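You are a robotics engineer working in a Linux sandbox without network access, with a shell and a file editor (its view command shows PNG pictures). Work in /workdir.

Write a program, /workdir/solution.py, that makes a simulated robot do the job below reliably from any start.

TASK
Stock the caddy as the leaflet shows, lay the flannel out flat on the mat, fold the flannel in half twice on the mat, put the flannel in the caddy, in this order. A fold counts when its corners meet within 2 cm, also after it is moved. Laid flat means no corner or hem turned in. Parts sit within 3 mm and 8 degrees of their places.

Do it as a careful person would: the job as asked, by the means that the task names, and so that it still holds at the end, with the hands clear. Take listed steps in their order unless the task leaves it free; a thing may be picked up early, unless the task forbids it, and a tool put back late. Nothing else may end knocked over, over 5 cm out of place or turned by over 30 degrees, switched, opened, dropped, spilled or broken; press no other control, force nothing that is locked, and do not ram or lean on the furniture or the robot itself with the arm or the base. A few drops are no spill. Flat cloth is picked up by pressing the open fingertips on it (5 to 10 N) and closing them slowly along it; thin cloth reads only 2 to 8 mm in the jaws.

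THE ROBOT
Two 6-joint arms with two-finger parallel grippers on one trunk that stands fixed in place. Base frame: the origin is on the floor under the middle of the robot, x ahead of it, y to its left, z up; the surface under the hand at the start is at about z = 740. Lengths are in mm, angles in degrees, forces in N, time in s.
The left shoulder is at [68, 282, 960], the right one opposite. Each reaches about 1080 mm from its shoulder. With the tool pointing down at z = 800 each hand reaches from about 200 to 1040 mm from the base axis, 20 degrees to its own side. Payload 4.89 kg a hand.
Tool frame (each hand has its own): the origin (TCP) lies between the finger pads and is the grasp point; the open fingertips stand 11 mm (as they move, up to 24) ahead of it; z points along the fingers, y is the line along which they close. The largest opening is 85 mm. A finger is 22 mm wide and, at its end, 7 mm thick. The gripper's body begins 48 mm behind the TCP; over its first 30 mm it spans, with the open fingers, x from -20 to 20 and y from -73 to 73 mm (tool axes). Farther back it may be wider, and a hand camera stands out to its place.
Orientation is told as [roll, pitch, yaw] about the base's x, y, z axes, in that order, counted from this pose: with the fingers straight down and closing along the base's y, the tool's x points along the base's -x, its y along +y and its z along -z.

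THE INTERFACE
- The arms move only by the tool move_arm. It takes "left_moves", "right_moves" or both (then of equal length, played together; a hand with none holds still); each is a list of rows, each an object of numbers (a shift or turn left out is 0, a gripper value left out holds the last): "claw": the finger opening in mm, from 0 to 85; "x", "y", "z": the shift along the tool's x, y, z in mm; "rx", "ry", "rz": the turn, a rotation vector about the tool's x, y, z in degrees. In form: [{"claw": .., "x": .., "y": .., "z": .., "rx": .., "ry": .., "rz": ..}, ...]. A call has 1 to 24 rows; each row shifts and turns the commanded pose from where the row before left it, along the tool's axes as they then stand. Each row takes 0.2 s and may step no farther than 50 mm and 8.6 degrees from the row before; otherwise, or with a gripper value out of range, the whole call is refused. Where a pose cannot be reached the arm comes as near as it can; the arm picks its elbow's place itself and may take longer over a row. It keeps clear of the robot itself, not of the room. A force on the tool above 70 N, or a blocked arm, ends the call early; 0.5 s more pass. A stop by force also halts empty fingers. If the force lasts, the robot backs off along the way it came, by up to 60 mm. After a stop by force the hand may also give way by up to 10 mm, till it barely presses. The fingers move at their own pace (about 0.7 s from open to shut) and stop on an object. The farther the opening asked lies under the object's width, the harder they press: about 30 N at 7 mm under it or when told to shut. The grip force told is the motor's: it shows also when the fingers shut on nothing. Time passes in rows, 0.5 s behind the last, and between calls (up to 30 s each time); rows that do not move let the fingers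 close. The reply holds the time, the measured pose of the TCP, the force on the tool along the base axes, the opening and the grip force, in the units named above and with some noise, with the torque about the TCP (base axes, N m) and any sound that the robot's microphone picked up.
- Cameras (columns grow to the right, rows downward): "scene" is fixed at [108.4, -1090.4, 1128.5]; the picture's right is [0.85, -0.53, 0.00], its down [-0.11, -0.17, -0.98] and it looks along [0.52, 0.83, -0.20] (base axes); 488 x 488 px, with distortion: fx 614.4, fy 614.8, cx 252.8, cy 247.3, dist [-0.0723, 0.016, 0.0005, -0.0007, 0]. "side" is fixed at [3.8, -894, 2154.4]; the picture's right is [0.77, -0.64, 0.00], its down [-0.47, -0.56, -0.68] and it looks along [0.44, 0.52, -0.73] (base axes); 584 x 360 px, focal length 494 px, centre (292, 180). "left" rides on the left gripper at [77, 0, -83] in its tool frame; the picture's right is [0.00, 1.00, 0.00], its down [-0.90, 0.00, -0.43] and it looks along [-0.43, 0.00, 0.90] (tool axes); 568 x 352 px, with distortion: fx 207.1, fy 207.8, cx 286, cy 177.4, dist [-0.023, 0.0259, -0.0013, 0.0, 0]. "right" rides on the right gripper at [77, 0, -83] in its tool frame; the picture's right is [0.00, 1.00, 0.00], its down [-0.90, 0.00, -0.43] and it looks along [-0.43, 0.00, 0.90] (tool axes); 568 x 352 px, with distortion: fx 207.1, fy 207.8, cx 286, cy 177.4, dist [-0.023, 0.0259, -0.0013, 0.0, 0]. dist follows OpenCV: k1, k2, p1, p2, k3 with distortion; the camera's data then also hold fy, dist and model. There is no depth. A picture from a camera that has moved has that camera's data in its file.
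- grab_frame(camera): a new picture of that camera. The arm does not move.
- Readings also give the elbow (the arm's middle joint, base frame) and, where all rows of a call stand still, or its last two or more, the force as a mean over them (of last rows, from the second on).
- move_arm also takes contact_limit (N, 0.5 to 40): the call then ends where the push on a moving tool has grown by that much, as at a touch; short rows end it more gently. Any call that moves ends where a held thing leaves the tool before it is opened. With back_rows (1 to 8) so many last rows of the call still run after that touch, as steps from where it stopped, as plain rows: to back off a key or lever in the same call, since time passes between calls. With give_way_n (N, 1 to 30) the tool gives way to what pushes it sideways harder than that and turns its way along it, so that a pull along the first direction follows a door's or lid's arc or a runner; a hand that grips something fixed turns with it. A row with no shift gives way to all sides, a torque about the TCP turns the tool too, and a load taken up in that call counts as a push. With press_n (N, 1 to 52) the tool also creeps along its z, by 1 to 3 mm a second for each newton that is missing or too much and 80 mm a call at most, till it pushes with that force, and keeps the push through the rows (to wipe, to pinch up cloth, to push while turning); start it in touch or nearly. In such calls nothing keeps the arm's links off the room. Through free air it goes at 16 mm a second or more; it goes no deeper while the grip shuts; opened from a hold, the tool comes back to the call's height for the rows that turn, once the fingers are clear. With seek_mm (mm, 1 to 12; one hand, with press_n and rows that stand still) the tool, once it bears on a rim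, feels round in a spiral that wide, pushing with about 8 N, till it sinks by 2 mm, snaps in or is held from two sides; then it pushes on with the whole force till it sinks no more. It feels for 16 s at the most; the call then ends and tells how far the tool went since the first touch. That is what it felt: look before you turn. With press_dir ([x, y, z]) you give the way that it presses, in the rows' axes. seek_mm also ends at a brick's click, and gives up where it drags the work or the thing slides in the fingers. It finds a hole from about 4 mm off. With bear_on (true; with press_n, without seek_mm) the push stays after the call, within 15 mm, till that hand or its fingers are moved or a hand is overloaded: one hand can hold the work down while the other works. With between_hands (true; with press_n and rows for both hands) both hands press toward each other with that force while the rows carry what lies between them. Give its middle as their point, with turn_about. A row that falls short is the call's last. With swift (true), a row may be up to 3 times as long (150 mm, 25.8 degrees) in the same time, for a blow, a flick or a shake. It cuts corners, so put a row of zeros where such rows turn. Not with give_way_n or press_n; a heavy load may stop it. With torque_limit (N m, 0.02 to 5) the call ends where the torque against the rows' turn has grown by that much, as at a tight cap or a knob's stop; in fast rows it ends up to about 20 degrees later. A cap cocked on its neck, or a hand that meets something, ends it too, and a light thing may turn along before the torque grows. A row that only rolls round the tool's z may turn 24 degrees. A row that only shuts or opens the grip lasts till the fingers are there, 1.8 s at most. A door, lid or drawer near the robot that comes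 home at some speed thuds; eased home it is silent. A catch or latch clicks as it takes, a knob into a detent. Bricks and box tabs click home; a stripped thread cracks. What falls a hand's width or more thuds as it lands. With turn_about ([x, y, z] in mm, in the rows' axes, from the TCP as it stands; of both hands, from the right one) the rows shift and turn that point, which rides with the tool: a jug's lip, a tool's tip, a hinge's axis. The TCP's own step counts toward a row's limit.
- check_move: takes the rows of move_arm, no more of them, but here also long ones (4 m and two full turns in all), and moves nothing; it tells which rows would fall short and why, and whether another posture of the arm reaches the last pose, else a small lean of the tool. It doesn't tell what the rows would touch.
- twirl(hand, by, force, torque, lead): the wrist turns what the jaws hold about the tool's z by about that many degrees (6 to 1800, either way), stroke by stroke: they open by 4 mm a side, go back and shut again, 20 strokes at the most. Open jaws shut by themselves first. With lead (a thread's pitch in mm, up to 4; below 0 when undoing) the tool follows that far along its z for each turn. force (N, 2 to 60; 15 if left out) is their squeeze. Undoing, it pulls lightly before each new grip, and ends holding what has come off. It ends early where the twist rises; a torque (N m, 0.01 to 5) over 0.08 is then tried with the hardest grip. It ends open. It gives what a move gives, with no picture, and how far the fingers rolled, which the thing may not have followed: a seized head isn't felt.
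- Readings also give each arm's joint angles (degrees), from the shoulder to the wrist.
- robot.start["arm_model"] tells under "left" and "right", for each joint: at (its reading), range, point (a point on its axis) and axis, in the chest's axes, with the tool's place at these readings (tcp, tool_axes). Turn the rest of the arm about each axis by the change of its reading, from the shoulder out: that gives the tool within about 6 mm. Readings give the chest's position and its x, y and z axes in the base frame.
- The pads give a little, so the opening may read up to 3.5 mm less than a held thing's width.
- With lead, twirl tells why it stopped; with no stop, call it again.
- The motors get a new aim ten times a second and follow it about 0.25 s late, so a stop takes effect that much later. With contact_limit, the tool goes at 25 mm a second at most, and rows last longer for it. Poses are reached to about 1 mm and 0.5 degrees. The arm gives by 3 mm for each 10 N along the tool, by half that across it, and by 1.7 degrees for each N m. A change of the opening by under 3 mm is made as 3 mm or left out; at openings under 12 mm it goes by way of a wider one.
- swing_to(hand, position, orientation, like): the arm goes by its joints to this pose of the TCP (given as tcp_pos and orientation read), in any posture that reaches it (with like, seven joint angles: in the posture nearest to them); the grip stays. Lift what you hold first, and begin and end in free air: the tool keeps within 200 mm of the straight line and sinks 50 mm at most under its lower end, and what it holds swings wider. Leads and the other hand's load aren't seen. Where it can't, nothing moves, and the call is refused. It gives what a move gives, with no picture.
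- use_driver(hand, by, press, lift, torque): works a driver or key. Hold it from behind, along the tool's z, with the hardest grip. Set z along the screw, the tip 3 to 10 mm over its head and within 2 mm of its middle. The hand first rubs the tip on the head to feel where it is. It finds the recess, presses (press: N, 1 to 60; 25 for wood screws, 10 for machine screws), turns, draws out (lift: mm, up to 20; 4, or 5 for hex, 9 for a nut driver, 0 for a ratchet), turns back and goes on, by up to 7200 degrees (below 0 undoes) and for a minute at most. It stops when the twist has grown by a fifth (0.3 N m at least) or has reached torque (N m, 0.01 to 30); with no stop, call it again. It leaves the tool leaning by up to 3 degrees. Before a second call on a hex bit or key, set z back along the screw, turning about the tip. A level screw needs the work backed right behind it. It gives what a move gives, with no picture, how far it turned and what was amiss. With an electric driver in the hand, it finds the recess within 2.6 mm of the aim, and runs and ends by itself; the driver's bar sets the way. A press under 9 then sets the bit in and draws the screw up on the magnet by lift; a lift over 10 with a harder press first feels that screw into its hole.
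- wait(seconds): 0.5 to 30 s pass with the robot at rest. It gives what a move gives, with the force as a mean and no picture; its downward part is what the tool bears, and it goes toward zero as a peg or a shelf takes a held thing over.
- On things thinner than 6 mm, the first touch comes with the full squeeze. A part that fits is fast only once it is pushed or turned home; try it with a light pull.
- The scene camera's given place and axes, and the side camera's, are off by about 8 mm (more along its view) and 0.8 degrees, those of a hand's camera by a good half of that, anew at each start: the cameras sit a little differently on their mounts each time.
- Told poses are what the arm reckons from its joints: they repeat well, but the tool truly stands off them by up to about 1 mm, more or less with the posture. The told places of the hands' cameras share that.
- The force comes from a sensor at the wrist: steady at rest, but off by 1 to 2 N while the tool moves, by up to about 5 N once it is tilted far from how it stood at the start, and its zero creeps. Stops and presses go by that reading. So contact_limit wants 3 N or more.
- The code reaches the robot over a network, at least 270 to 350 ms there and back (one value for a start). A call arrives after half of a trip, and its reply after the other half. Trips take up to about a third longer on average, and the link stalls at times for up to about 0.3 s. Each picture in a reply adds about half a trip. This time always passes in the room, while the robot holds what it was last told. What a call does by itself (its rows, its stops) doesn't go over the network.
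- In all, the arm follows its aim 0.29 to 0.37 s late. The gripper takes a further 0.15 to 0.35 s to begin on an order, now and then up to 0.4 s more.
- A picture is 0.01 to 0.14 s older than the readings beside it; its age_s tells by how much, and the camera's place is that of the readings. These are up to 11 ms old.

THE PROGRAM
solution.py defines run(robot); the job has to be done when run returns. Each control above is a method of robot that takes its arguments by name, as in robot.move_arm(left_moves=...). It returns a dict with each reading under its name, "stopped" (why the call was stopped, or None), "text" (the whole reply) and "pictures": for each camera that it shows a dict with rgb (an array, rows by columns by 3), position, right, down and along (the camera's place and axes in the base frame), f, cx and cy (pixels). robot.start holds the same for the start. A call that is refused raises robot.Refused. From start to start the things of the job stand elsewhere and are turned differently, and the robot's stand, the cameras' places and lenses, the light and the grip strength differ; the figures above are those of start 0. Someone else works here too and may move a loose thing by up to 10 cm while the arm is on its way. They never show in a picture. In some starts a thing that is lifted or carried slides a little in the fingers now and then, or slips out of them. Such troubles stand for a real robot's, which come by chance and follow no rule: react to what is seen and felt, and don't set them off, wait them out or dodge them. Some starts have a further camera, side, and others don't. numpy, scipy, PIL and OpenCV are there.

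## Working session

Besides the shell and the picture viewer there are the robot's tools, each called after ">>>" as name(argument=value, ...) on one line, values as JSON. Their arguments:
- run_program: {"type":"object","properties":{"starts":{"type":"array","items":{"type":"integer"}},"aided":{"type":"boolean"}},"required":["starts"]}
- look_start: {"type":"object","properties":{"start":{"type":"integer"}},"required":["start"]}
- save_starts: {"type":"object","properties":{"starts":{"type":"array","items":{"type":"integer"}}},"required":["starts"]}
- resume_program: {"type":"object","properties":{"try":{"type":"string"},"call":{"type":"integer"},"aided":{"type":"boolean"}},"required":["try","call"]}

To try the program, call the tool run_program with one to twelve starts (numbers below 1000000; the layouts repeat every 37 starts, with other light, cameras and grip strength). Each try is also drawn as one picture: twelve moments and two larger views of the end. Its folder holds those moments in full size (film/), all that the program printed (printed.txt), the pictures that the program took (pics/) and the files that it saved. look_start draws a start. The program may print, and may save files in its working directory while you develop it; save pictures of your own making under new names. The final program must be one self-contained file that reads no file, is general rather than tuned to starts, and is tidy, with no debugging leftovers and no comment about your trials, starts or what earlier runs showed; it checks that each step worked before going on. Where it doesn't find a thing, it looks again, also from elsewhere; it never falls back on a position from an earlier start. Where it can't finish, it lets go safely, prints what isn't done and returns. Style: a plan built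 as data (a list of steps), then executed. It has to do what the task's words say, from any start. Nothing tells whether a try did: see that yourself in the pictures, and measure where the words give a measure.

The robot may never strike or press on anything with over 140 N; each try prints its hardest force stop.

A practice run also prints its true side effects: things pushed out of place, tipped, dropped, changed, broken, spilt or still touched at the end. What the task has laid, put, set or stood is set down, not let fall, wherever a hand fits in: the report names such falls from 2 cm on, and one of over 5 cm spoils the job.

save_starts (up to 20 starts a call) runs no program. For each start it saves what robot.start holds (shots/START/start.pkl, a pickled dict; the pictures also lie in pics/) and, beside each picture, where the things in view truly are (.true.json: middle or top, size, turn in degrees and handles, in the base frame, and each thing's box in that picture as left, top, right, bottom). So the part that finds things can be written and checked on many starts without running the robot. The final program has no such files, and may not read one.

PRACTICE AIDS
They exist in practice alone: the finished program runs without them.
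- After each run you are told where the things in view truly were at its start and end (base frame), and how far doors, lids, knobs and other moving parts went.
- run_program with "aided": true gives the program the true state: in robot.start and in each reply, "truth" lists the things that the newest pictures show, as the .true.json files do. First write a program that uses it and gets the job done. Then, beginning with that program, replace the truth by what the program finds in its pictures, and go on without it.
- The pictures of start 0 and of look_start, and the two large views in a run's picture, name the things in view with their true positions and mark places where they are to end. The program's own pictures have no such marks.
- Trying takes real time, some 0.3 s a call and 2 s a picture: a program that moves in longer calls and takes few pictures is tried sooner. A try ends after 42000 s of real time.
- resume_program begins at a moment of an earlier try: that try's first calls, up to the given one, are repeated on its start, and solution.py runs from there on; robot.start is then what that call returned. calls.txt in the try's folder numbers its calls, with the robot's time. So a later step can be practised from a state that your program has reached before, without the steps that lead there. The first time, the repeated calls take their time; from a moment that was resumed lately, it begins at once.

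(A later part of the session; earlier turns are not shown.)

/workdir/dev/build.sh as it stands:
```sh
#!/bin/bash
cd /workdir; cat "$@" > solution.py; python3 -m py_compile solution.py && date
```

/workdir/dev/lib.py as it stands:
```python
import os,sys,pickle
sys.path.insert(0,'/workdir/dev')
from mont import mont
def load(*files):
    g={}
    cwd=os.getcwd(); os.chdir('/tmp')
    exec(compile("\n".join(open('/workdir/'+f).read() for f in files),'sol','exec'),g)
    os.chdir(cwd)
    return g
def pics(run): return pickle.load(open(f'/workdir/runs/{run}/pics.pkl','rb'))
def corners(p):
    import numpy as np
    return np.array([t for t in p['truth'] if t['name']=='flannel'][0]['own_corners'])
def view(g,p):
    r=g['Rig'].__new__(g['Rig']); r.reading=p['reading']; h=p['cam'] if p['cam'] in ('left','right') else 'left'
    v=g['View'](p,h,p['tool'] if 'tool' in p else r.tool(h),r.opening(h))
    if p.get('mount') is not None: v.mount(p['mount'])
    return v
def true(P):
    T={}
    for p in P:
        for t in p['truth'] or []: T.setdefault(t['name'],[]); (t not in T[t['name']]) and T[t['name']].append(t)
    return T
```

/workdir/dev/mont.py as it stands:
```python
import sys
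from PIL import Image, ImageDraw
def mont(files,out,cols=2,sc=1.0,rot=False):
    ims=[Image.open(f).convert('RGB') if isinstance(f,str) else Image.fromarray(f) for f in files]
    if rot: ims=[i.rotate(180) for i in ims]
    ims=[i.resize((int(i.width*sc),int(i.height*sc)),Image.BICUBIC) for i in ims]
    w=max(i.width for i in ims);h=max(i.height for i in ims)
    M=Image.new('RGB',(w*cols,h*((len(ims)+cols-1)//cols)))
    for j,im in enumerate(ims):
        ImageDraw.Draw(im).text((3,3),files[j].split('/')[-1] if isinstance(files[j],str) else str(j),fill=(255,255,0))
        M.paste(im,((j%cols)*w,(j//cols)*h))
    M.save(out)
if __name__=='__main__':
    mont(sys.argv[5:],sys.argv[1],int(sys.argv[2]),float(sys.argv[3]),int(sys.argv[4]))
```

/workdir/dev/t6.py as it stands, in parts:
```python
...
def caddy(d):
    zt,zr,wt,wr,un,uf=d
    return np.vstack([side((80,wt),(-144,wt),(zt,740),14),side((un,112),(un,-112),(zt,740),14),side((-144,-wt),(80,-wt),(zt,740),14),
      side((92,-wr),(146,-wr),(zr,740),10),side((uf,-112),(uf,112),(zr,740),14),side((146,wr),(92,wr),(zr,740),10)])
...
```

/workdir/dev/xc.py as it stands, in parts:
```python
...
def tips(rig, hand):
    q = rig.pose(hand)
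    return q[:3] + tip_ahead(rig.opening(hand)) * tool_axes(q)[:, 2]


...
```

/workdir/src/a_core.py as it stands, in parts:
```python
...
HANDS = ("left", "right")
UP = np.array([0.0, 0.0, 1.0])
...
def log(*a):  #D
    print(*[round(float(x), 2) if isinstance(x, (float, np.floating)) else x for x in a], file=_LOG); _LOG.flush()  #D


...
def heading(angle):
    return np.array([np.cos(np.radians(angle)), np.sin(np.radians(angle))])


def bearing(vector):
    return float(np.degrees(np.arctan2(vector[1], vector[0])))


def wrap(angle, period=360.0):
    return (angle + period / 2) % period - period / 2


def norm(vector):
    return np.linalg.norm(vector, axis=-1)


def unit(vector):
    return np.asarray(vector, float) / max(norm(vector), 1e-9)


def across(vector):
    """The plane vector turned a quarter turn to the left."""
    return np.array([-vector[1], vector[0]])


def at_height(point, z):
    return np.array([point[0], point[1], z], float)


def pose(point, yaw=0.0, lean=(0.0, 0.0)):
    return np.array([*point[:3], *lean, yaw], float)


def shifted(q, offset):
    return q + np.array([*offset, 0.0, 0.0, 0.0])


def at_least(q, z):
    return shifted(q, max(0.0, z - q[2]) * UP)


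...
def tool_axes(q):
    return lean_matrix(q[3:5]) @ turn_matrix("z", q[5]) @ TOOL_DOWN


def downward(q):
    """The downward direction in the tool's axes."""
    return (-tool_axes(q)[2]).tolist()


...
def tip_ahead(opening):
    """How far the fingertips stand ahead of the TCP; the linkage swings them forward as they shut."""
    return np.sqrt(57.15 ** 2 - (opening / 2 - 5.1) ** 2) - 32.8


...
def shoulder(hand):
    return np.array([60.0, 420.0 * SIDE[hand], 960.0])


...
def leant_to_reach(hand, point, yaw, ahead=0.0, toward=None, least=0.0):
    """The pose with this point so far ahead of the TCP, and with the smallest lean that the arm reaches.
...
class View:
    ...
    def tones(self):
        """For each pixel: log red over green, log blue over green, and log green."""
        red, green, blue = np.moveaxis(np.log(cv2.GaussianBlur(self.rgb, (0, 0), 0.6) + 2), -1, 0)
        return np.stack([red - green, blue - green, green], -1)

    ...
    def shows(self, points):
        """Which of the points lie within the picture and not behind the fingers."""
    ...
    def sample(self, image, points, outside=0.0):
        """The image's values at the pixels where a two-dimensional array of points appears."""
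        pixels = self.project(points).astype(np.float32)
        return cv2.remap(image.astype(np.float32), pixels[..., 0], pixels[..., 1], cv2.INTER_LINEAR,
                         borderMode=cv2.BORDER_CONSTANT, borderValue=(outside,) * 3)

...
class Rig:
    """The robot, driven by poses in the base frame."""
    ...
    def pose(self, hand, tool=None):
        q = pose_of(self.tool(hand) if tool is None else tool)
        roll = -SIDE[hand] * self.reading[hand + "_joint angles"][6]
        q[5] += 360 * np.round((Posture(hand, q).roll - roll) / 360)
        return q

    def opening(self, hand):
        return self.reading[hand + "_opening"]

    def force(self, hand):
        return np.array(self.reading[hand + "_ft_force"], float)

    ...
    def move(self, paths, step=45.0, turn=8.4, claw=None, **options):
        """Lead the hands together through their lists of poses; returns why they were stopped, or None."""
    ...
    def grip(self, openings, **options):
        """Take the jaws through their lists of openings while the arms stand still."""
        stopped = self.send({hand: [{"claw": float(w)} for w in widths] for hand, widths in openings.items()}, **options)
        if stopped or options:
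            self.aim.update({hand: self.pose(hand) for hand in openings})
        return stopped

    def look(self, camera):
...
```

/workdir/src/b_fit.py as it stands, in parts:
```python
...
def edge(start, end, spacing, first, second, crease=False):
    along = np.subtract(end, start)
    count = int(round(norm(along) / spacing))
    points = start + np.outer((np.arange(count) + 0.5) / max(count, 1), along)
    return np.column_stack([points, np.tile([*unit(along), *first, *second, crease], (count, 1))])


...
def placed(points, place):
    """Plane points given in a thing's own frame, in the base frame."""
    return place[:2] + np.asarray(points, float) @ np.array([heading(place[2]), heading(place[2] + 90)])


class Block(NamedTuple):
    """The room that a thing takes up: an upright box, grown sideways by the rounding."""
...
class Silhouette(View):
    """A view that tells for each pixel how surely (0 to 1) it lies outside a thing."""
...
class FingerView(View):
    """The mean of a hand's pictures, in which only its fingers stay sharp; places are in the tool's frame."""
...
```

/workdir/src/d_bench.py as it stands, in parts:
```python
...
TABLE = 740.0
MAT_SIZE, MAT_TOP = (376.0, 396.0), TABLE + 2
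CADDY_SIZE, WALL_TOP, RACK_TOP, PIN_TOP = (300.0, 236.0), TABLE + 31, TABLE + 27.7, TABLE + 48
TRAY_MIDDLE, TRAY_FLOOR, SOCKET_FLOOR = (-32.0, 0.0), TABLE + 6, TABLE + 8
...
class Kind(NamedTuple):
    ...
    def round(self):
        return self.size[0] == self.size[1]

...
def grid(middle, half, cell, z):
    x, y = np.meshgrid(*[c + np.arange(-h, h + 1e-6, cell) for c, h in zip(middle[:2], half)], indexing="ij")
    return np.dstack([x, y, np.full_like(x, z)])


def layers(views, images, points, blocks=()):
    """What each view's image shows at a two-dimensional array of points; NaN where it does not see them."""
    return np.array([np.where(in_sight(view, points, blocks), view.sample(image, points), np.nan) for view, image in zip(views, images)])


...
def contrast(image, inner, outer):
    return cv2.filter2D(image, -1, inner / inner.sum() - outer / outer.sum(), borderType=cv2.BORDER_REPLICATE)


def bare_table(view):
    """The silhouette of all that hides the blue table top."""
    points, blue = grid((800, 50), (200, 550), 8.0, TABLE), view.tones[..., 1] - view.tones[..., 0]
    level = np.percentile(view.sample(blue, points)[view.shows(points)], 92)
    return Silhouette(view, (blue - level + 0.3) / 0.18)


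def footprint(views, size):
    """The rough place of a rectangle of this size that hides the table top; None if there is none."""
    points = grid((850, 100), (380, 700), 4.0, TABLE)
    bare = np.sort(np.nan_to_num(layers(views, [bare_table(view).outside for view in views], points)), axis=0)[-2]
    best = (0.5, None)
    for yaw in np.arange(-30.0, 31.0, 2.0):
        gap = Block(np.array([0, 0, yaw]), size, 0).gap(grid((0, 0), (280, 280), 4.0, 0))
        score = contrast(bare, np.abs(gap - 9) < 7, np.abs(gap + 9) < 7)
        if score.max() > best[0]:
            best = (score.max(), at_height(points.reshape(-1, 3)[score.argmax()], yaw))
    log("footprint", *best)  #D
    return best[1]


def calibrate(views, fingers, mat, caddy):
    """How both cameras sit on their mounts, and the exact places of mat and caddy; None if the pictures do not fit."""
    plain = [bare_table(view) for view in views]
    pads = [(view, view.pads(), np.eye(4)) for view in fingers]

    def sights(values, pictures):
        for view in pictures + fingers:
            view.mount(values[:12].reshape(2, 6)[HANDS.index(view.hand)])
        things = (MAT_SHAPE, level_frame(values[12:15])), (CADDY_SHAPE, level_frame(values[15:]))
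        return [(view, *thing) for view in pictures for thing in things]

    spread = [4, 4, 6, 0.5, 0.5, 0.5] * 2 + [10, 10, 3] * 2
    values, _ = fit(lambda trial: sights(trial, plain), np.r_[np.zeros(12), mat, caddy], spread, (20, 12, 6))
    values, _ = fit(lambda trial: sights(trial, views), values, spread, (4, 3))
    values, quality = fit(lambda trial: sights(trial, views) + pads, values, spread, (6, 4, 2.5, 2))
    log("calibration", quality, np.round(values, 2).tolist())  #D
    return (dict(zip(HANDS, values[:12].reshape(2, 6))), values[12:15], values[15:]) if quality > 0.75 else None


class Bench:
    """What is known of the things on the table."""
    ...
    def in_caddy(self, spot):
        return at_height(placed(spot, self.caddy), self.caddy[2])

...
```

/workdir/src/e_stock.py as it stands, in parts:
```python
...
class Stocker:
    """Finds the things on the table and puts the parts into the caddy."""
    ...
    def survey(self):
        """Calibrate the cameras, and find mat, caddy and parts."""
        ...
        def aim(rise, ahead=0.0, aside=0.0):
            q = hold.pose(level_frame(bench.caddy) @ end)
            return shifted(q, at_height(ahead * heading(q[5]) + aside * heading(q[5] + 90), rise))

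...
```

View /workdir/v/a.png

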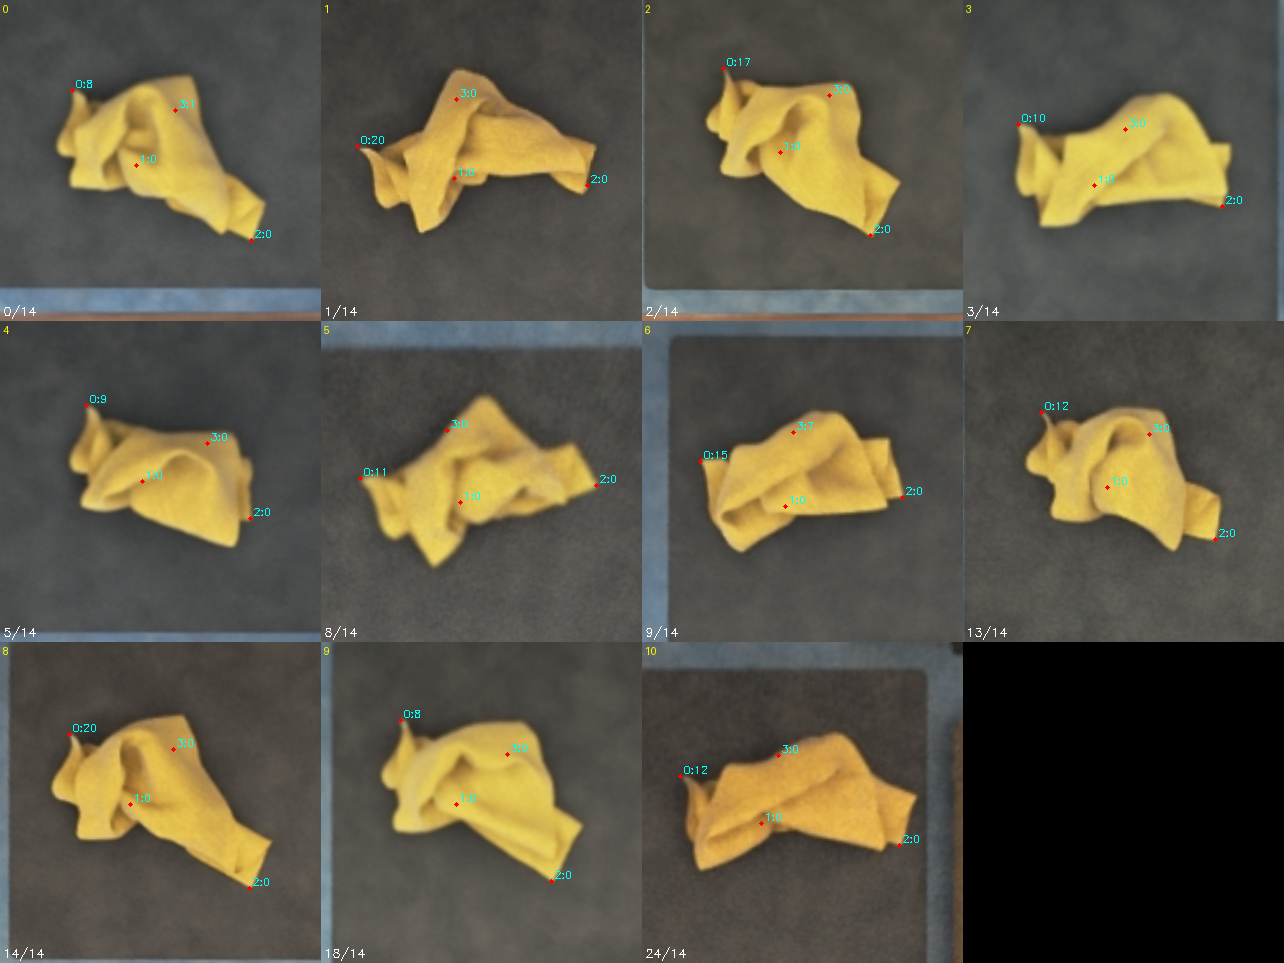

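```bash
cd /workdir; cp src/f_fold.py dev/f_fold_v1.txt; cp src/c_see.py dev/c_see_v1.txt
cat > src/c_see.py <<'E'


# ---------------------------------------------------------------- seeing the flannel

CLOTH, LAYER = 300.0, 3.0


def cloth_mask(view):
    """The pixels that show the yellow flannel."""
    rgb = cv2.GaussianBlur(view.rgb, (0, 0), 0.7)
    red, green, blue = np.moveaxis(np.log(rgb + 4), -1, 0)
    amount = (rgb[..., 0] + rgb[..., 1]) / 2 - rgb[..., 2]
    mask = ((green - blue) - 0.6 * np.abs(red - green) > 0.38) & (amount > 12)
    inner = ndimage.binary_erosion(mask, iterations=2)
    return inner | (mask & (amount > 0.45 * ndimage.maximum_filter(amount, 5)))


def outline_in(view, middle, half):
    """The flannel's outline on the level plane through middle, as plane points that run anticlockwise."""
    points = grid(middle, (half, half), 1.0, middle[2])
    patch = ndimage.binary_opening(view.sample(cloth_mask(view), points) > 0.5)
    contours = cv2.findContours(patch.astype(np.uint8), cv2.RETR_EXTERNAL, cv2.CHAIN_APPROX_NONE)[0]
    best = max(contours, key=cv2.contourArea, default=None)
    if best is None or cv2.contourArea(best) < 600:
        raise Mishap
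    return points[best[:, 0, 1], best[:, 0, 0], :2]


def extreme(points, angle, band=1.5):
    reach = points @ heading(angle)
    return points[reach > reach.max() - band].mean(axis=0)


def area(outline):
    return cv2.contourArea(outline.astype(np.float32))


def walk(outline, start, sense):
    """The outline's points from start on, anticlockwise (sense 1) or clockwise (sense -1)."""
    return outline[(norm(outline - start).argmin() + sense * np.arange(len(outline))) % len(outline)]


class Tip(NamedTuple):
    """A point of the flannel's outline, and the direction from there into the cloth."""
    point: np.ndarray
    inward: float

    def refound(self, outline, reach=35.0, bias=0.0):
        """The same tip on this outline."""
        near = outline[norm(outline - self.point) < reach]
        if len(near) < 20:
            raise Mishap
        return self._replace(point=extreme(near, self.inward + 180 + bias))


def tip_at(outline, point):
    """The tip at this point of the outline, and its angle."""
    right, left = (bearing(walk(outline, point, sense)[32] - walk(outline, point, sense)[6]) for sense in (1, -1))
    angle = (left - right) % 360
    return Tip(point, wrap(right + angle / 2)), angle


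def hem_end(outline, start, sense):
    """Where the straight stretch of the outline that begins at start comes to an end."""
    path = walk(outline, start, sense)
    for count in range(50, len(path), 3):
        chord = path[count] - path[8]
        sag = np.abs((path[8:count] - path[8]) @ across(unit(chord)))
        if sag.max() > 6 + 0.04 * norm(chord):
            return path[8 + sag.argmax()]
    raise Mishap


def squareness(outline, yaw):
    """The corners of an outline that lies about square to the yaw, the lengths between them, and how far it strays from those lines."""
    corners = np.array([extreme(outline, yaw + angle) for angle in (225, 315, 45, 135)])
    strays = [abs(cv2.pointPolygonTest(corners.astype(np.float32), (float(x), float(y)), True)) for x, y in outline[::3]]
    return corners, norm(corners - np.roll(corners, -1, axis=0)), max(strays)
E
cat > src/f_fold.py <<'E'


# ---------------------------------------------------------------- handling the flannel

FINGERTIPS = tip_ahead(0.0)
STRADDLE, BITE, PINCH_FORCE = 50.0, 18.0, 5.0
HOME = (30.0 - MAT_SIZE[0] / 2, 30.0 - MAT_SIZE[1] / 2)
HANG, FULL_REACH, STIFFNESS = 287.0, 1085.0, 0.75
CLEAR = pose((600, -120, 950), 20)


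class Hem(NamedTuple):
    """One of the two hems that run from the mat's near right corner: its direction, the direction into the cloth, its sense."""
    along: float
    inward: float
    sense: int

    @property
    def other(self):
        return Hem(self.inward, self.along, -self.sense)

    @property
    def far_inward(self):
        """The direction into the cloth from the corner at its other end."""
        return self.inward + 45 * self.sense


NEAR_HEM = Hem(90.0, 0.0, -1)
RIGHT_HEM = NEAR_HEM.other


def held_at(hand, point, yaw, least=0.0):
    return leant_to_reach(hand, np.asarray(point, float), yaw, FINGERTIPS, least=least)


class Folder:
    """Spreads the flannel, folds it and puts it away."""

    def __init__(self, rig, bench):
        self.rig, self.bench = rig, bench

    def on_mat(self, spot, rise=0.0):
        return at_height(placed(spot, self.bench.mat), MAT_TOP + rise)

    def fingertips(self, hand):
        q = self.rig.aim[hand]
        return q[:3] + FINGERTIPS * tool_axes(q)[:, 2]

    def outline(self, hand, spot, half):
        return outline_in(self.rig.look(hand), at_height(spot, MAT_TOP + LAYER), half)

    def overview(self):
        """The flannel's outline, seen from high above the mat."""
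        rig = self.rig
        goals = {"left": leant_to_reach("left", self.on_mat((-25, -15), 345), 0.0), "right": CLEAR}
        rig.move({hand: [at_least(rig.aim[hand], 880), goals[hand]] for hand in HANDS}, claw=dict.fromkeys(HANDS, 85))
        log("OVERVIEW")  #D
        return self.outline("left", self.bench.mat, 300)

    def carry(self, paths, **options):
        """Move the hands, and make sure that they still hold the flannel."""
        stopped = self.rig.move(paths, **options)
        if min(self.rig.opening(hand) for hand in paths) < 0.6:
            log("LOST", stopped)  #D
            raise Mishap

    def let_go(self, hands):
        rig = self.rig
        rig.grip({hand: [STRADDLE] for hand in hands})
        rig.move({hand: [shifted(rig.aim[hand], 70 * UP)] for hand in hands}, step=35)

    def pinch(self, hand, tip, yaw, bias=0.0, bite=BITE):
        """Look closely at the tip, set a fingertip on either side of it and pinch it up; returns the tip as it was seen."""
        rig = self.rig
        toward = tip.inward + 180 * (heading(tip.inward) @ (tip.point - shoulder(hand)[:2]) < 0)

        def over(rise):
            point = at_height(tip.point + bite * heading(tip.inward), MAT_TOP + 4)
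            return shifted(leant_to_reach(hand, point, yaw, tip_ahead(STRADDLE), toward), rise * UP)

        rig.move({hand: [at_least(over(0), 900), over(65)]}, claw={hand: 85})
        old = tip  #D
        tip = tip.refound(self.outline(hand, tip.point, 90), bias=bias)
        log("PINCH", hand, old.point, tip.point, tip.inward, norm(over(0)[3:5]))  #D
        rig.move({hand: [over(rise) for rise in (55, 45, 30, 15, 0)]}, claw={hand: STRADDLE})
        rig.grip({hand: STRADDLE * np.array([1, 1, 1, 0.6, 0.3, 0, 0])}, press_n=PINCH_FORCE, press_dir=downward(over(0)))
        rig.look(hand)  #D
        self.carry({hand: [shifted(rig.aim[hand], 12 * UP)]})
        return tip

    def take_hem(self, hem, corner, end):
        """Pinch the corner with the right hand and the hem's end with the left; returns the span between them."""
        rig, length = self.rig, norm(end - corner.point)
        along = bearing(end - corner.point)
        self.pinch("right", corner, corner.inward)
        self.carry({"right": [held_at("right", self.fingertips("right") + at_height(8 * heading(along), 5), corner.inward, self.room(hem, length))]})
        inward = wrap(along + 135 * hem.sense - hem.far_inward) + hem.far_inward
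        self.pinch("left", Tip(end, inward), inward, bias=-15 * hem.sense)
        return norm(self.fingertips("left") - self.fingertips("right"))

    def room(self, hem, span):
        """How far the right hand leans back to make room for the left."""
        return 0.0 if span > 200 else 36.0 if hem == RIGHT_HEM else 22.0

    def holding(self, hem, span, ahead, rise, leans=None):
        """The poses in which the hands hold the hem, so far ahead of its place at the mat's edge."""
        spot, yaw = HOME + ahead * heading(hem.inward), self.bench.mat[2]
        leans = leans or {"left": 0.0, "right": self.room(hem, span)}
        return {"left": held_at("left", self.on_mat(spot + span * heading(hem.along), rise), yaw + hem.far_inward, leans["left"]),
                "right": held_at("right", self.on_mat(spot, rise), yaw + 45, leans["right"])}

    def follow(self, stations, **options):
        self.carry({hand: [poses[hand] for poses in stations] for hand in HANDS}, **options)

    def stretch(self, hem, poses, span):
        """Widen the span until the hem is just taut; poses(span) tells where the hands are."""
        rig, along, pulls = self.rig, at_height(heading(self.bench.mat[2] + hem.along), 0), []
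        for span in span + np.arange(0.0, 160.0, 6.0):
            self.follow([poses(span)] * 3)
            pulls.append((rig.force("right") - rig.force("left")) @ along / 2)
            if pulls[-1] - pulls[0] > 1.0:
                break
        log("STRETCH", span, np.round(np.array(pulls) - pulls[0], 1).tolist())  #D
        return span - max(pulls[-1] - pulls[0] - 0.8, 0) / STIFFNESS

    # -- spreading

    def draw_out(self, outline):
        """Lift the flannel by its farthest tip and draw it across the mat, so that its lowest corner lies by the right hand."""
        rig, middle = self.rig, outline.mean(axis=0)
        point = outline[norm(outline - middle).argmax()]
        tip = Tip(point, bearing(outline[norm(outline - point) < 40].mean(axis=0) - point))
        self.pinch("left", tip, wrap(tip.inward, 180))
        yaw = rig.aim["left"][5]

        def along_diagonal(ahead, rise):
            return held_at("left", self.on_mat(HOME + ahead * heading(45), rise), yaw)

        self.carry({"left": [shifted(rig.aim["left"], 150 * UP)] + [along_diagonal(-45, 440)] * 6}, step=40)
        rig.look("scene")  #D
        self.carry({"left": [along_diagonal(15, 385), along_diagonal(250, 190), along_diagonal(395, 25)]}, step=35)
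        self.let_go(["left"])

    def lay(self, hem, span):
        """Lift the held hem, pull it taut, swing the flannel out over the mat and draw it back down."""
        start = HANG + 15
        while norm((self.on_mat(HOME + start * heading(hem.inward)) - shoulder("right"))[:2]) > FULL_REACH:
            start -= 2
        height = HANG + 25 + max(0.0, 260 - span) / 3
        leans = {hand: norm(q[3:5]) for hand, q in self.holding(hem, max(span, 260.0 * (span > 200)), start, height).items()}

        def ready(width):
            return self.holding(hem, width, start - 98, height, leans)

        self.follow([self.holding(hem, span - 10, 50, 150), ready(span - 10)], step=35)
        span = self.stretch(hem, ready, span - 10)
        self.rig.look("scene")  #D
        if span < 240:  #D
            self.follow([self.holding(hem, span - 6, start - 98, height + z, leans) for z in (90, 0, 90, 0, 0, 0, 0, 0)], step=100, swift=True)  #D
            self.rig.look("scene")  #D
        log("LAY", hem.along, span, start, leans)  #D
        self.follow([ready(span)] * 3 + [self.holding(hem, span, start, height, leans), self.holding(hem, span, start - 8, height - 46, leans),
                                         self.holding(hem, span, start - 110, 175, {hand: 0.6 * lean for hand, lean in leans.items()}),
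                                         self.holding(hem, span, 45, 45), self.holding(hem, span, 0, 8)], step=49.5)
        for hand in HANDS: self.rig.look(hand)  #D
        self.let_go(HANDS)

    def corner_at_home(self, outline):
        corner, angle = tip_at(outline, extreme(outline, self.bench.mat[2] + 225))
        log("CORNER", corner.point, corner.inward, angle, norm(corner.point - shoulder("right")[:2]))  #D
        if norm(corner.point - shoulder("right")[:2]) > 935 or abs(wrap(corner.inward - 45)) > 50:
            raise Mishap
        return corner

    def is_flat(self, outline):
        corners, sides, stray = squareness(outline, self.bench.mat[2])
        log("FLAT?", area(outline) / CLOTH ** 2, sides, stray)  #D
        return np.abs(sides - CLOTH).max() < 18 and stray < 16

    def spread(self):
        self.draw_out(self.overview())
        outline = self.overview()
        corner = self.corner_at_home(outline)
        hem = max((NEAR_HEM, RIGHT_HEM), key=lambda hem: norm(hem_end(outline, corner.point, hem.sense) - corner.point))
        log("HEMS", [round(norm(hem_end(outline, corner.point, sense) - corner.point)) for sense in (-1, 1)])  #D
        for _ in range(3):
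            end = hem_end(outline, corner.point, hem.sense)
            log("END", hem.along, end, norm(end - corner.point))  #D
            if norm(end - corner.point) < 70:
                raise Mishap
            self.lay(hem, self.take_hem(hem, corner, end))
            outline = self.overview()
            if self.is_flat(outline):
                return outline
            corner, hem = self.corner_at_home(outline), hem.other
        raise Mishap

    def smooth(self, tips):
        """Press down the ridges that pinching has left behind these tips, one for each hand."""
        rig = self.rig
        for hand, tip in tips.items():
            for inside in (36.0, 16.0):
                q = held_at(hand, at_height(tip.point + inside * heading(tip.inward), MAT_TOP), tip.inward)
                rig.move({hand: [at_least(rig.aim[hand], 810), shifted(q, 45 * UP), shifted(q, 14 * UP)]}, step=30, claw={hand: 0})
                rig.move({hand: [q]}, contact_limit=4.0)
            rig.move({hand: [shifted(q, 65 * UP)] * 4}, claw={hand: 85})
            rig.look(hand)  #D

    # -- folding

    def fold(self, hem, outline):
        """Lift the flannel by the hem, lay its lower half down backward and bring the upper half back over it."""
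        rig, yaw = self.rig, self.bench.mat[2]
        corners = squareness(outline, yaw)[0]
        span = self.take_hem(hem, Tip(corners[0], yaw + 45), corners[hem.sense])
        width = norm(corners[hem.sense] - corners[0])

        def ready(span):
            return self.holding(hem, span, -35, HANG + 25)

        self.follow([self.holding(hem, span - 6, 15, 150), ready(span - 6)], step=30)
        span = self.stretch(hem, ready, span - 6)
        rig.look("scene")  #D
        self.follow([self.holding(hem, span, ahead, rise) for ahead, rise in ((-35, HANG + 10), (25, HANG - 30), (135, 165), (70, 115), (45, 75))], step=25)
        guesses = {"right": Tip(self.on_mat(np.subtract(HOME, 13))[:2], yaw + 45),
                   "left": Tip(self.on_mat(np.subtract(HOME, 13) + width * heading(hem.along))[:2], yaw + hem.far_inward)}
        goals = {hand: tip.refound(self.outline(hand, tip.point, 110), 60) for hand, tip in guesses.items()}
        log("GOALS", *[goals[hand].point for hand in HANDS], *[goals[hand].point - guesses[hand].point for hand in HANDS], span, width)  #D
        along = bearing(goals["left"].point - goals["right"].point)
        middle, turn = (goals["left"].point + goals["right"].point) / 2, wrap(along - hem.along)

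        def landing(ahead, rise):
            centre = middle + (13 + ahead) * heading(turn + hem.inward)
            return {"left": held_at("left", at_height(centre + span / 2 * heading(along), MAT_TOP + rise), turn + hem.far_inward),
                    "right": held_at("right", at_height(centre - span / 2 * heading(along), MAT_TOP + rise), turn + 45, self.room(hem, span))}

        self.follow([landing(20, 45), landing(0, 12)], step=15)
        for hand in HANDS: rig.look(hand)  #D
        self.let_go(HANDS)
        outline = self.overview()
        log("FOLDED", *squareness(outline, yaw))  #D
        return outline

    def stow(self, outline):
        rig, bench = self.rig, self.bench
        corner = Tip(squareness(outline, bench.mat[2])[0][0], bench.mat[2] + 45)
        self.pinch("right", corner, corner.inward, bite=26.0)

        def over_tray(ahead, rise):
            return held_at("right", at_height(bench.in_caddy(TRAY_MIDDLE + ahead * heading(45)), TRAY_FLOOR + rise), bench.caddy[2] + 45)

        self.carry({"right": [shifted(rig.aim["right"], (25, 25, 100)), shifted(rig.aim["right"], (35, 35, 240))] + [over_tray(110, 250)] * 4}, step=25)
        rig.look("scene")  #D
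        self.carry({"right": [over_tray(110, 190), over_tray(40, 130), over_tray(-45, 55), over_tray(-80, 12)]}, step=20)
        self.let_go(["right"])
        rig.move({"right": [pose(at_height(bench.in_caddy(TRAY_MIDDLE), 950))]}, claw={"right": 85})
        log("STOWED")  #D
        rig.look("right")
E
cat > dev/exp7.py <<'E'


def where():
    import traceback
    log("MISHAP", " < ".join(f"{f.name}:{f.lineno}" for f in traceback.extract_tb(__import__("sys").exc_info()[2])))


def run(robot):
    rig, bench = Rig(robot), Bench()
    stocker, folder = Stocker(rig, bench), Folder(rig, bench)
    bench.search = lambda *a: None
    try:
        stocker.survey()
        for attempt in range(3):
            try:
                outline = folder.spread()
                break
            except Mishap:
                where()
                if rig.reading["t"] > 170:
                    return
                folder.let_go(HANDS)
        else:
            return
        if rig.reading["t"] < 230:
            yaw = bench.mat[2]
            c = squareness(outline, yaw)[0]
            folder.smooth({"right": Tip(c[0], yaw + 45)})
            outline = folder.fold(RIGHT_HEM, folder.overview())
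            outline = folder.fold(NEAR_HEM, outline)
            folder.stow(outline)
    except Mishap:
        where()
        rig.look("scene")
    finally:
        pickle.dump(_PICS, open("pics.pkl", "wb"))
E
cat > dev/t24.py <<'E'
from lib import *
g=load('src/a_core.py','src/b_fit.py','src/d_bench.py','src/c_see.py','src/e_stock.py','src/f_fold.py'); globals().update(g)
P=pics('016_start0'); o=outline_in(view(g,P[14]),np.array([780,300,745.]),300)
print(cv2.contourArea(o.astype(np.float32),True), tip_at(o,extreme(o,225)))
# start 17 footprint
P=pics('016_start17'); V=[view(g,p) for p in P[:14]]
g['log']=print
footprint(V,MAT_SIZE); footprint(V,CADDY_SIZE)
for r in ('016_start17','016_start0','016_start1','016_start2','016_start3','016_start5','016_start8','016_start9','016_start13','016_start14','016_start18','016_start24'):
    P=pics(r); T=true(P[:14]); c=[t for n in T for t in T[n] if 'polishing' in n][0]['centre']
    out=[]
    for i in (0,1,12):
        v=view(g,P[i]); b=v.tones[...,1]-v.tones[...,0]
        pts=grid((800,50),(200,550),8.,TABLE); lv=np.percentile(v.sample(b,pts)[v.shows(pts)],92)
        m=grid((c[0]+20,c[1]+345),(170,180),8.,TABLE); s=v.sample(b,m)[v.shows(m)]
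        out.append((round(float(lv),2),round(float(np.median(s)),2) if len(s) else None))
    print(r,out)
E
cd dev; python t24.py
```

```text
15583.0 (Tip(point=array([646.9, 213.9]), inward=30.96844752429564), 92.0738713675757)
footprint 0.5 None
footprint 0.9042121 [762.   8.   0.]
016_start17 [(0.41, 0.07), (0.38, -0.01), (0.4, 0.07)]
016_start0 [(0.35, 0.02), (0.27, -0.09), (0.35, 0.02)]
016_start1 [(0.22, -0.09), (0.23, -0.12), (0.22, -0.09)]
016_start2 [(0.2, -0.13), (0.23, -0.14), (0.18, -0.13)]
016_start3 [(0.36, 0.01), (0.29, -0.06), (0.36, 0.01)]
016_start5 [(0.33, 0.02), (0.31, -0.03), (0.32, 0.02)]
016_start8 [(0.27, -0.07), (0.24, -0.15), (0.23, -0.06)]
016_start9 [(0.26, -0.06), (0.32, -0.03), (0.27, -0.06)]
016_start13 [(0.24, -0.09), (0.24, -0.12), (0.24, -0.09)]
016_start14 [(0.2, -0.16), (0.45, 0.06), (0.17, -0.16)]
016_start18 [(0.26, -0.11), (0.33, -0.04), (0.24, -0.11)]
016_start24 [(0.14, -0.17), (0.15, -0.19), (0.11, -0.17)]
```

```bash
cd /workdir/dev; cat > t25.py <<'E'
from lib import *
g=load('src/a_core.py','src/b_fit.py','src/d_bench.py'); globals().update(g)
ims=[]
for r in sys.argv[1:]:
    P=pics(r); V=[view(g,p) for p in P[:14]]
    points = grid((850, 100), (380, 700), 4.0, TABLE)
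    bare = np.sort(np.nan_to_num(layers(V, [bare_table(view).outside for view in V], points)), axis=0)[-2]
    ims.append(np.dstack([(bare[::-1,::-1]*255).astype(np.uint8)]*3))
    best=[]
    for size in (MAT_SIZE,CADDY_SIZE):
        gap = Block(np.array([0, 0, 0]), size, 0).gap(grid((0, 0), (280, 280), 4.0, 0))
        score = contrast(bare, np.abs(gap - 9) < 7, np.abs(gap + 9) < 7); best.append((round(float(score.max()),2),points.reshape(-1,3)[score.argmax()][:2]))
    print(r,best)
mont(ims[:4],'/workdir/v/a.png',2,1.5)
E
python t25.py 016_start17 016_start0 016_start14 016_start2 016_start{1,3,5,8,9,13,18,24}; grep -h footprint ../runs/01[56]*/log.txt | cut -c1-50 | sort | head -8
```

```text
016_start17 [(0.46, array([790., 356.])), (0.9, array([762.,   8.]))]
016_start0 [(0.79, array([782., 300.])), (0.92, array([766., -40.]))]
016_start14 [(0.85, array([782., 412.])), (0.79, array([754.,  60.]))]
016_start2 [(0.81, array([786., 308.])), (0.94, array([766., -40.]))]
016_start1 [(0.69, array([834., 300.])), (0.8, array([814., -40.]))]
016_start3 [(0.71, array([778., 200.])), (0.76, array([ 770., -140.]))]
016_start5 [(0.8, array([778., 304.])), (0.79, array([754., -44.]))]
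016_start8 [(0.55, array([830., 416.])), (0.79, array([814.,  60.]))]
016_start9 [(0.94, array([786., 208.])), (0.77, array([ 754., -140.]))]
016_start13 [(0.87, array([834., 256.])), (0.85, array([818., -92.]))]
016_start18 [(0.89, array([778., 256.])), (0.77, array([774., -96.]))]
016_start24 [(0.65, array([830., 356.])), (0.79, array([810.,   8.]))]
footprint 0.5 None
footprint 0.5 None
footprint 0.5 None
footprint 0.55 [830. 412.   0.]
footprint 0.55 [830. 416.   0.]
footprint 0.61 [834. 256.   0.]
footprint 0.63 [838. 404.   0.]
footprint 0.65 [830. 356.   0.]
```

View /workdir/v/a.png

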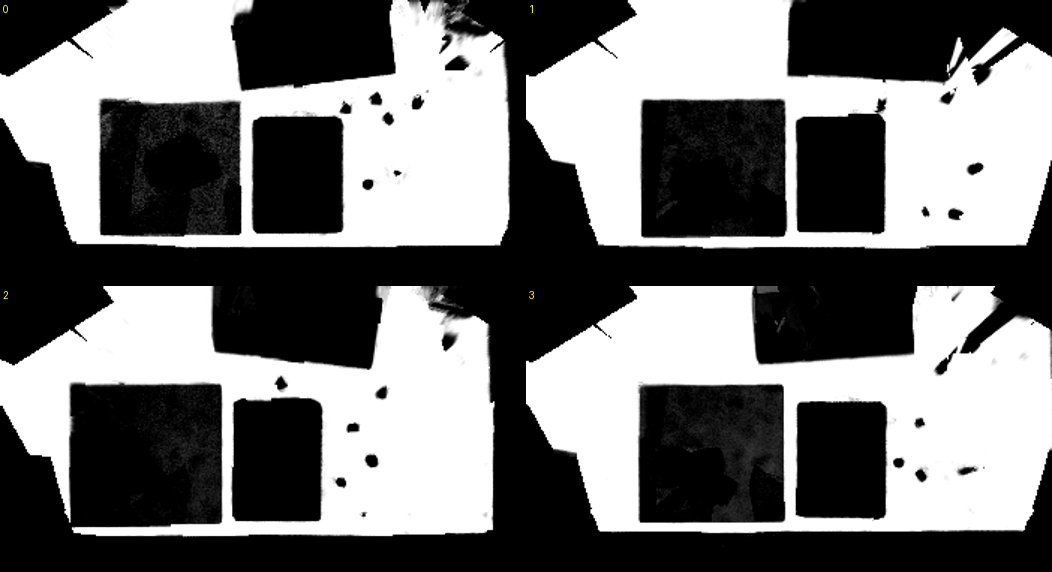

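```bash
cd /workdir; python - <<'E'
import re
p='src/d_bench.py'; s=open(p).read()
s=s.replace("score = contrast(bare, np.abs(gap - 9) < 7, np.abs(gap + 9) < 7)","score = contrast(bare, np.abs(gap - 7) < 9, np.abs(gap + 21) < 19)")
open(p,'w').write(s)
p='src/f_fold.py'; s=open(p).read()
s=s.replace("for span in span + np.arange(0.0, 160.0, 6.0):","for span in np.arange(span, max(span + 1, min(span + 70, 310)), 6.0):")
s=s.replace("if norm(end - corner.point) < 70:","if not 70 < norm(end - corner.point) < 335:")
open(p,'w').write(s)
E
cd dev; cat > t26.py <<'E'
from lib import *
g=load('src/a_core.py','src/b_fit.py','src/d_bench.py'); LG=[]; g['log']=lambda *a: LG.append(a); globals().update(g)
for r in sys.argv[1:]:
    P=pics(r); V=[view(g,p) for p in P[:14]]; LG.clear()
    T=true(P[:14]); c=np.array([t for n in T for t in T[n] if 'polishing' in n][0]['centre'])
    m,k=footprint(V,MAT_SIZE),footprint(V,CADDY_SIZE)
    print(r,[round(float(a[1]),2) for a in LG],m-[c[0]+20,c[1]+345,0],k-[c[0],c[1],0],end=' ')
    if r.endswith(('17','8')):
        calibrate(V,[FingerView([v for v in V if v.hand==h]) for h in HANDS],m,k); print(LG[-1][1:],end='')
    print()
E
python t26.py 016_start{17,0,8,24,14,3}; cd ..; dev/build.sh src/a_core.py src/b_fit.py src/d_bench.py src/c_see.py src/e_stock.py src/f_fold.py dev/exp7.py; python -m pyflakes solution.py 2>/dev/null | head; python -c "import ast;ast.parse(open('solution.py').read())"
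```

```text
016_start17 [0.74, 0.75] [  3. -11.   0.] [-1. -2.  0.] (np.float32(0.92047334), [0.56, 2.09, -9.58, 0.19, 0.68, 0.19, -0.48, 0.74, -11.46, -0.34, 0.0, 0.53, 783.09, 353.59, -0.15, 762.83, 10.08, -0.11])
016_start0 [0.91, 0.82] [-1. -5.  0.] [-1.  0.  0.] 
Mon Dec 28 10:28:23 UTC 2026Traceback (most recent call last):
  File "/workdir/dev/t26.py", line 7, in <module>
    print(r,[round(float(a[1]),2) for a in LG],m-[c[0]+20,c[1]+345,0],k-[c[0],c[1],0],end=' ')
                                               ~^~~~~~~~~~~~~~~~~~~~~
TypeError: unsupported operand type(s) for -: 'NoneType' and 'list'
```

```bash
cd /workdir/dev; python t25.py 016_start8 016_start24 015_start8 016_start1 >/dev/null
```

```text
(no output)
```

View /workdir/v/a.png

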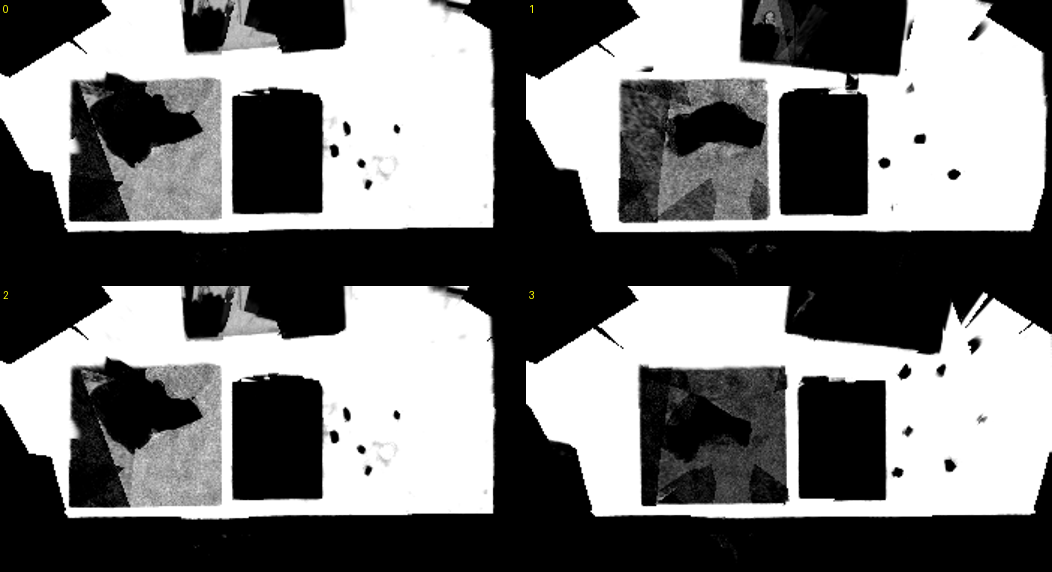

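```bash
cd /workdir; python - <<'E'
p='src/d_bench.py'; s=open(p).read()
old=s[s.index("def bare_table(view):"):s.index("def footprint(views, size):")]
new='''def bare_table(views):
    """For each view, the silhouette of all that hides the blue table top."""
    points, silhouettes = grid((800, 50), (200, 550), 8.0, TABLE), []
    for own in ([view for view in views if view.hand == hand] for hand in HANDS):
        blues = [view.tones[..., 1] - view.tones[..., 0] for view in own]
        level = np.percentile(np.concatenate([view.sample(blue, points)[view.shows(points)] for view, blue in zip(own, blues)]), 92)
        silhouettes += [Silhouette(view, (blue - level + 0.3) / 0.18) for view, blue in zip(own, blues)]
    return silhouettes


'''
s=s.replace(old,new)
s=s.replace('''    points = grid((850, 100), (380, 700), 4.0, TABLE)
    bare = np.sort(np.nan_to_num(layers(views, [bare_table(view).outside for view in views], points)), axis=0)[-2]
''','''    points, plain = grid((850, 100), (380, 700), 4.0, TABLE), bare_table(views)
    bare = np.sort(np.nan_to_num(layers(plain, [view.outside for view in plain], points)), axis=0)[-2]
''')
s=s.replace("plain = [bare_table(view) for view in views]","plain = bare_table(views)")
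open(p,'w').write(s)
E
cd dev; sed -i "s/if r.endswith(('17','8')):/if 1:/; s/print(LG\[-1\]\[1:\],end='')/print(round(float(LG[-1][1]),2),np.round(np.array(LG[-1][2][12:])-[c[0]+20,c[1]+345,0,c[0],c[1],0],1),end='')/" t26.py; python t26.py 016_start{17,0,8,24,14,3,1,2,5,9,13,18} 015_start{6,15,22,25}; cd ..; dev/build.sh src/a_core.py src/b_fit.py src/d_bench.py src/c_see.py src/e_stock.py src/f_fold.py dev/exp7.py
```

```text
016_start17 [0.79, 0.75] [ 3. -7.  0.] [-1. -2.  0.] 0.92 [ 0.1 -1.4 -0.2 -0.2  0.1 -0.1]
016_start0 [0.93, 0.81] [-1. -5.  0.] [-1.  0.  0.] 0.92 [ 0.  -1.4  0.   0.3  0.4  0. ]
016_start8 [0.71, 0.68] [-3.  7.  0.] [-3.  0.  0.] 0.9 [-0.8 -0.8  0.1  0.4  0.3 -0. ]
016_start24 [0.75, 0.77] [-3.  1.  0.] [-7. -2.  0.] 0.89 [-0.4 -1.7 -0.   0.8 -0.2  0. ]
016_start14 [0.73, 0.73] [-1.  3.  0.] [-13.   4.   0.] 0.91 [ 0.8 -2.3 -0.   0.8 -0.2  0. ]
016_start3 [0.89, 0.66] [-5. -5.  0.] [-17.  -4.   0.] 0.86 [ 0.2  0.5 -0.2 -0.6 -0.2 -0.2]
016_start1 [0.9, 0.77] [-3. -5.  0.] [-3. -4.  0.] 0.89 [-1.5 -1.2 -0.2 -1.  -0.  -0.1]
016_start2 [0.95, 0.8] [3. 3. 0.] [3. 0. 0.] 0.93 [-1.5 -0.6  0.1 -0.5  1.   0.1]
016_start5 [0.87, 0.73] [-5. -1.  0.] [-13.  -4.   0.] 0.89 [-1.  -0.3 -0.  -0.9  0.3 -0.2]
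016_start9 [0.94, 0.68] [3. 3. 0.] [-13.  -4.   0.] 0.86 [ 0.8  0.5 -0.2 -0.7  0.6 -0.2]
016_start13 [0.76, 0.78] [1. 1. 0.] [ 1. -2.  0.] 0.89 [-0.7  0.1 -0.1 -0.8  0.8 -0.1]
016_start18 [0.88, 0.7] [-5. -3.  0.] [-21.  -6.   0.] 0.89 [ 0.3 -0.5  0.  -0.1 -0.4 -0. ]
015_start6 [0.81, 0.63] [-1.  5.  0.] [-5. -6.  0.] 0.93 [-0.6 -1.6 -0.1 -0.1 -0.4  0. ]
015_start15 [0.91, 0.71] [ 1. -1.  0.] [-3.  0.  0.] 0.92 [-0.4 -1.1 -0.1 -0.2  0.5 -0.1]
015_start22 [0.78, 0.78] [-1. -3.  0.] [-9. -6.  0.] 0.93 [ 0.3 -2.1 -0.1  0.6 -1.1 -0. ]
015_start25 [0.72, 0.77] [-3.  1.  0.] [13. -6.  0.] 0.9 [-0.5 -0.6 -0.1 -0.4  0.6 -0.2]
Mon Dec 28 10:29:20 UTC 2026
```

```bash
cd /workdir; sed -i 's/score = contrast(bare, np.abs(gap - 7) < 9, np.abs(gap + 21) < 19)/score = contrast(bare, np.abs(gap - 6) < 7, np.abs(gap + 14) < 13)/' src/d_bench.py; cd dev;  python t26.py 016_start{17,0,8,24,14,3,5,9,18} 015_start{6,22,25}; cd ..; dev/build.sh src/a_core.py src/b_fit.py src/d_bench.py src/c_see.py src/e_stock.py src/f_fold.py dev/exp7.py
```

```text
016_start17 [0.64, 0.69] [  3. -11.   0.] [-5. -2.  0.] 0.92 [ 0.1 -1.4 -0.2 -0.2  0.1 -0.1]
016_start0 [0.84, 0.76] [-1. -5.  0.] [-1.  0.  0.] 0.92 [ 0.  -1.4  0.   0.3  0.4  0. ]
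016_start8 [0.67, 0.64] [-3.  7.  0.] [-3.  0.  0.] 0.9 [-0.8 -0.8  0.1  0.4  0.3 -0. ]
016_start24 [0.7, 0.75] [-3.  1.  0.] [-7. -2.  0.] 0.89 [-0.4 -1.7 -0.   0.8 -0.2  0. ]
016_start14 [0.7, 0.7] [-1.  7.  0.] [-9.  4.  0.] 0.91 [ 0.8 -2.3 -0.   0.8 -0.2  0. ]
016_start3 [0.78, 0.62] [-5. -5.  0.] [11. -4.  0.] 0.86 [ 0.3  0.5 -0.2 -0.6 -0.2 -0.2]
016_start5 [0.81, 0.69] [-5. -1.  0.] [11. -4.  0.] 0.89 [-1.  -0.3 -0.  -0.9  0.3 -0.2]
016_start9 [0.87, 0.64] [3. 3. 0.] [-13.  -4.   0.] 0.86 [ 0.8  0.5 -0.2 -0.7  0.6 -0.2]
016_start18 [0.81, 0.67] [-5. -3.  0.] [15. -6.  0.] 0.89 [ 0.3 -0.5  0.  -0.1 -0.4 -0. ]
015_start6 [0.78, 0.57] [-1.  5.  0.] [-5. -2.  0.] 0.93 [-0.6 -1.6 -0.1 -0.1 -0.4  0. ]
015_start22 [0.75, 0.74] [-1. -3.  0.] [-9. -6.  0.] 0.93 [ 0.3 -2.1 -0.1  0.6 -1.1 -0. ]
015_start25 [0.67, 0.75] [-3.  1.  0.] [13. -6.  0.] 0.9 [-0.5 -0.6 -0.1 -0.4  0.6 -0.2]
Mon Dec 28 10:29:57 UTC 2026
```

```bash
cd /workdir; sed -i 's/best = (0.5, None)/best = (0.4, None)/' src/d_bench.py; dev/build.sh src/a_core.py src/b_fit.py src/d_bench.py src/c_see.py src/e_stock.py src/f_fold.py dev/exp7.py
```

```text
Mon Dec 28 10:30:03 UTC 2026
```

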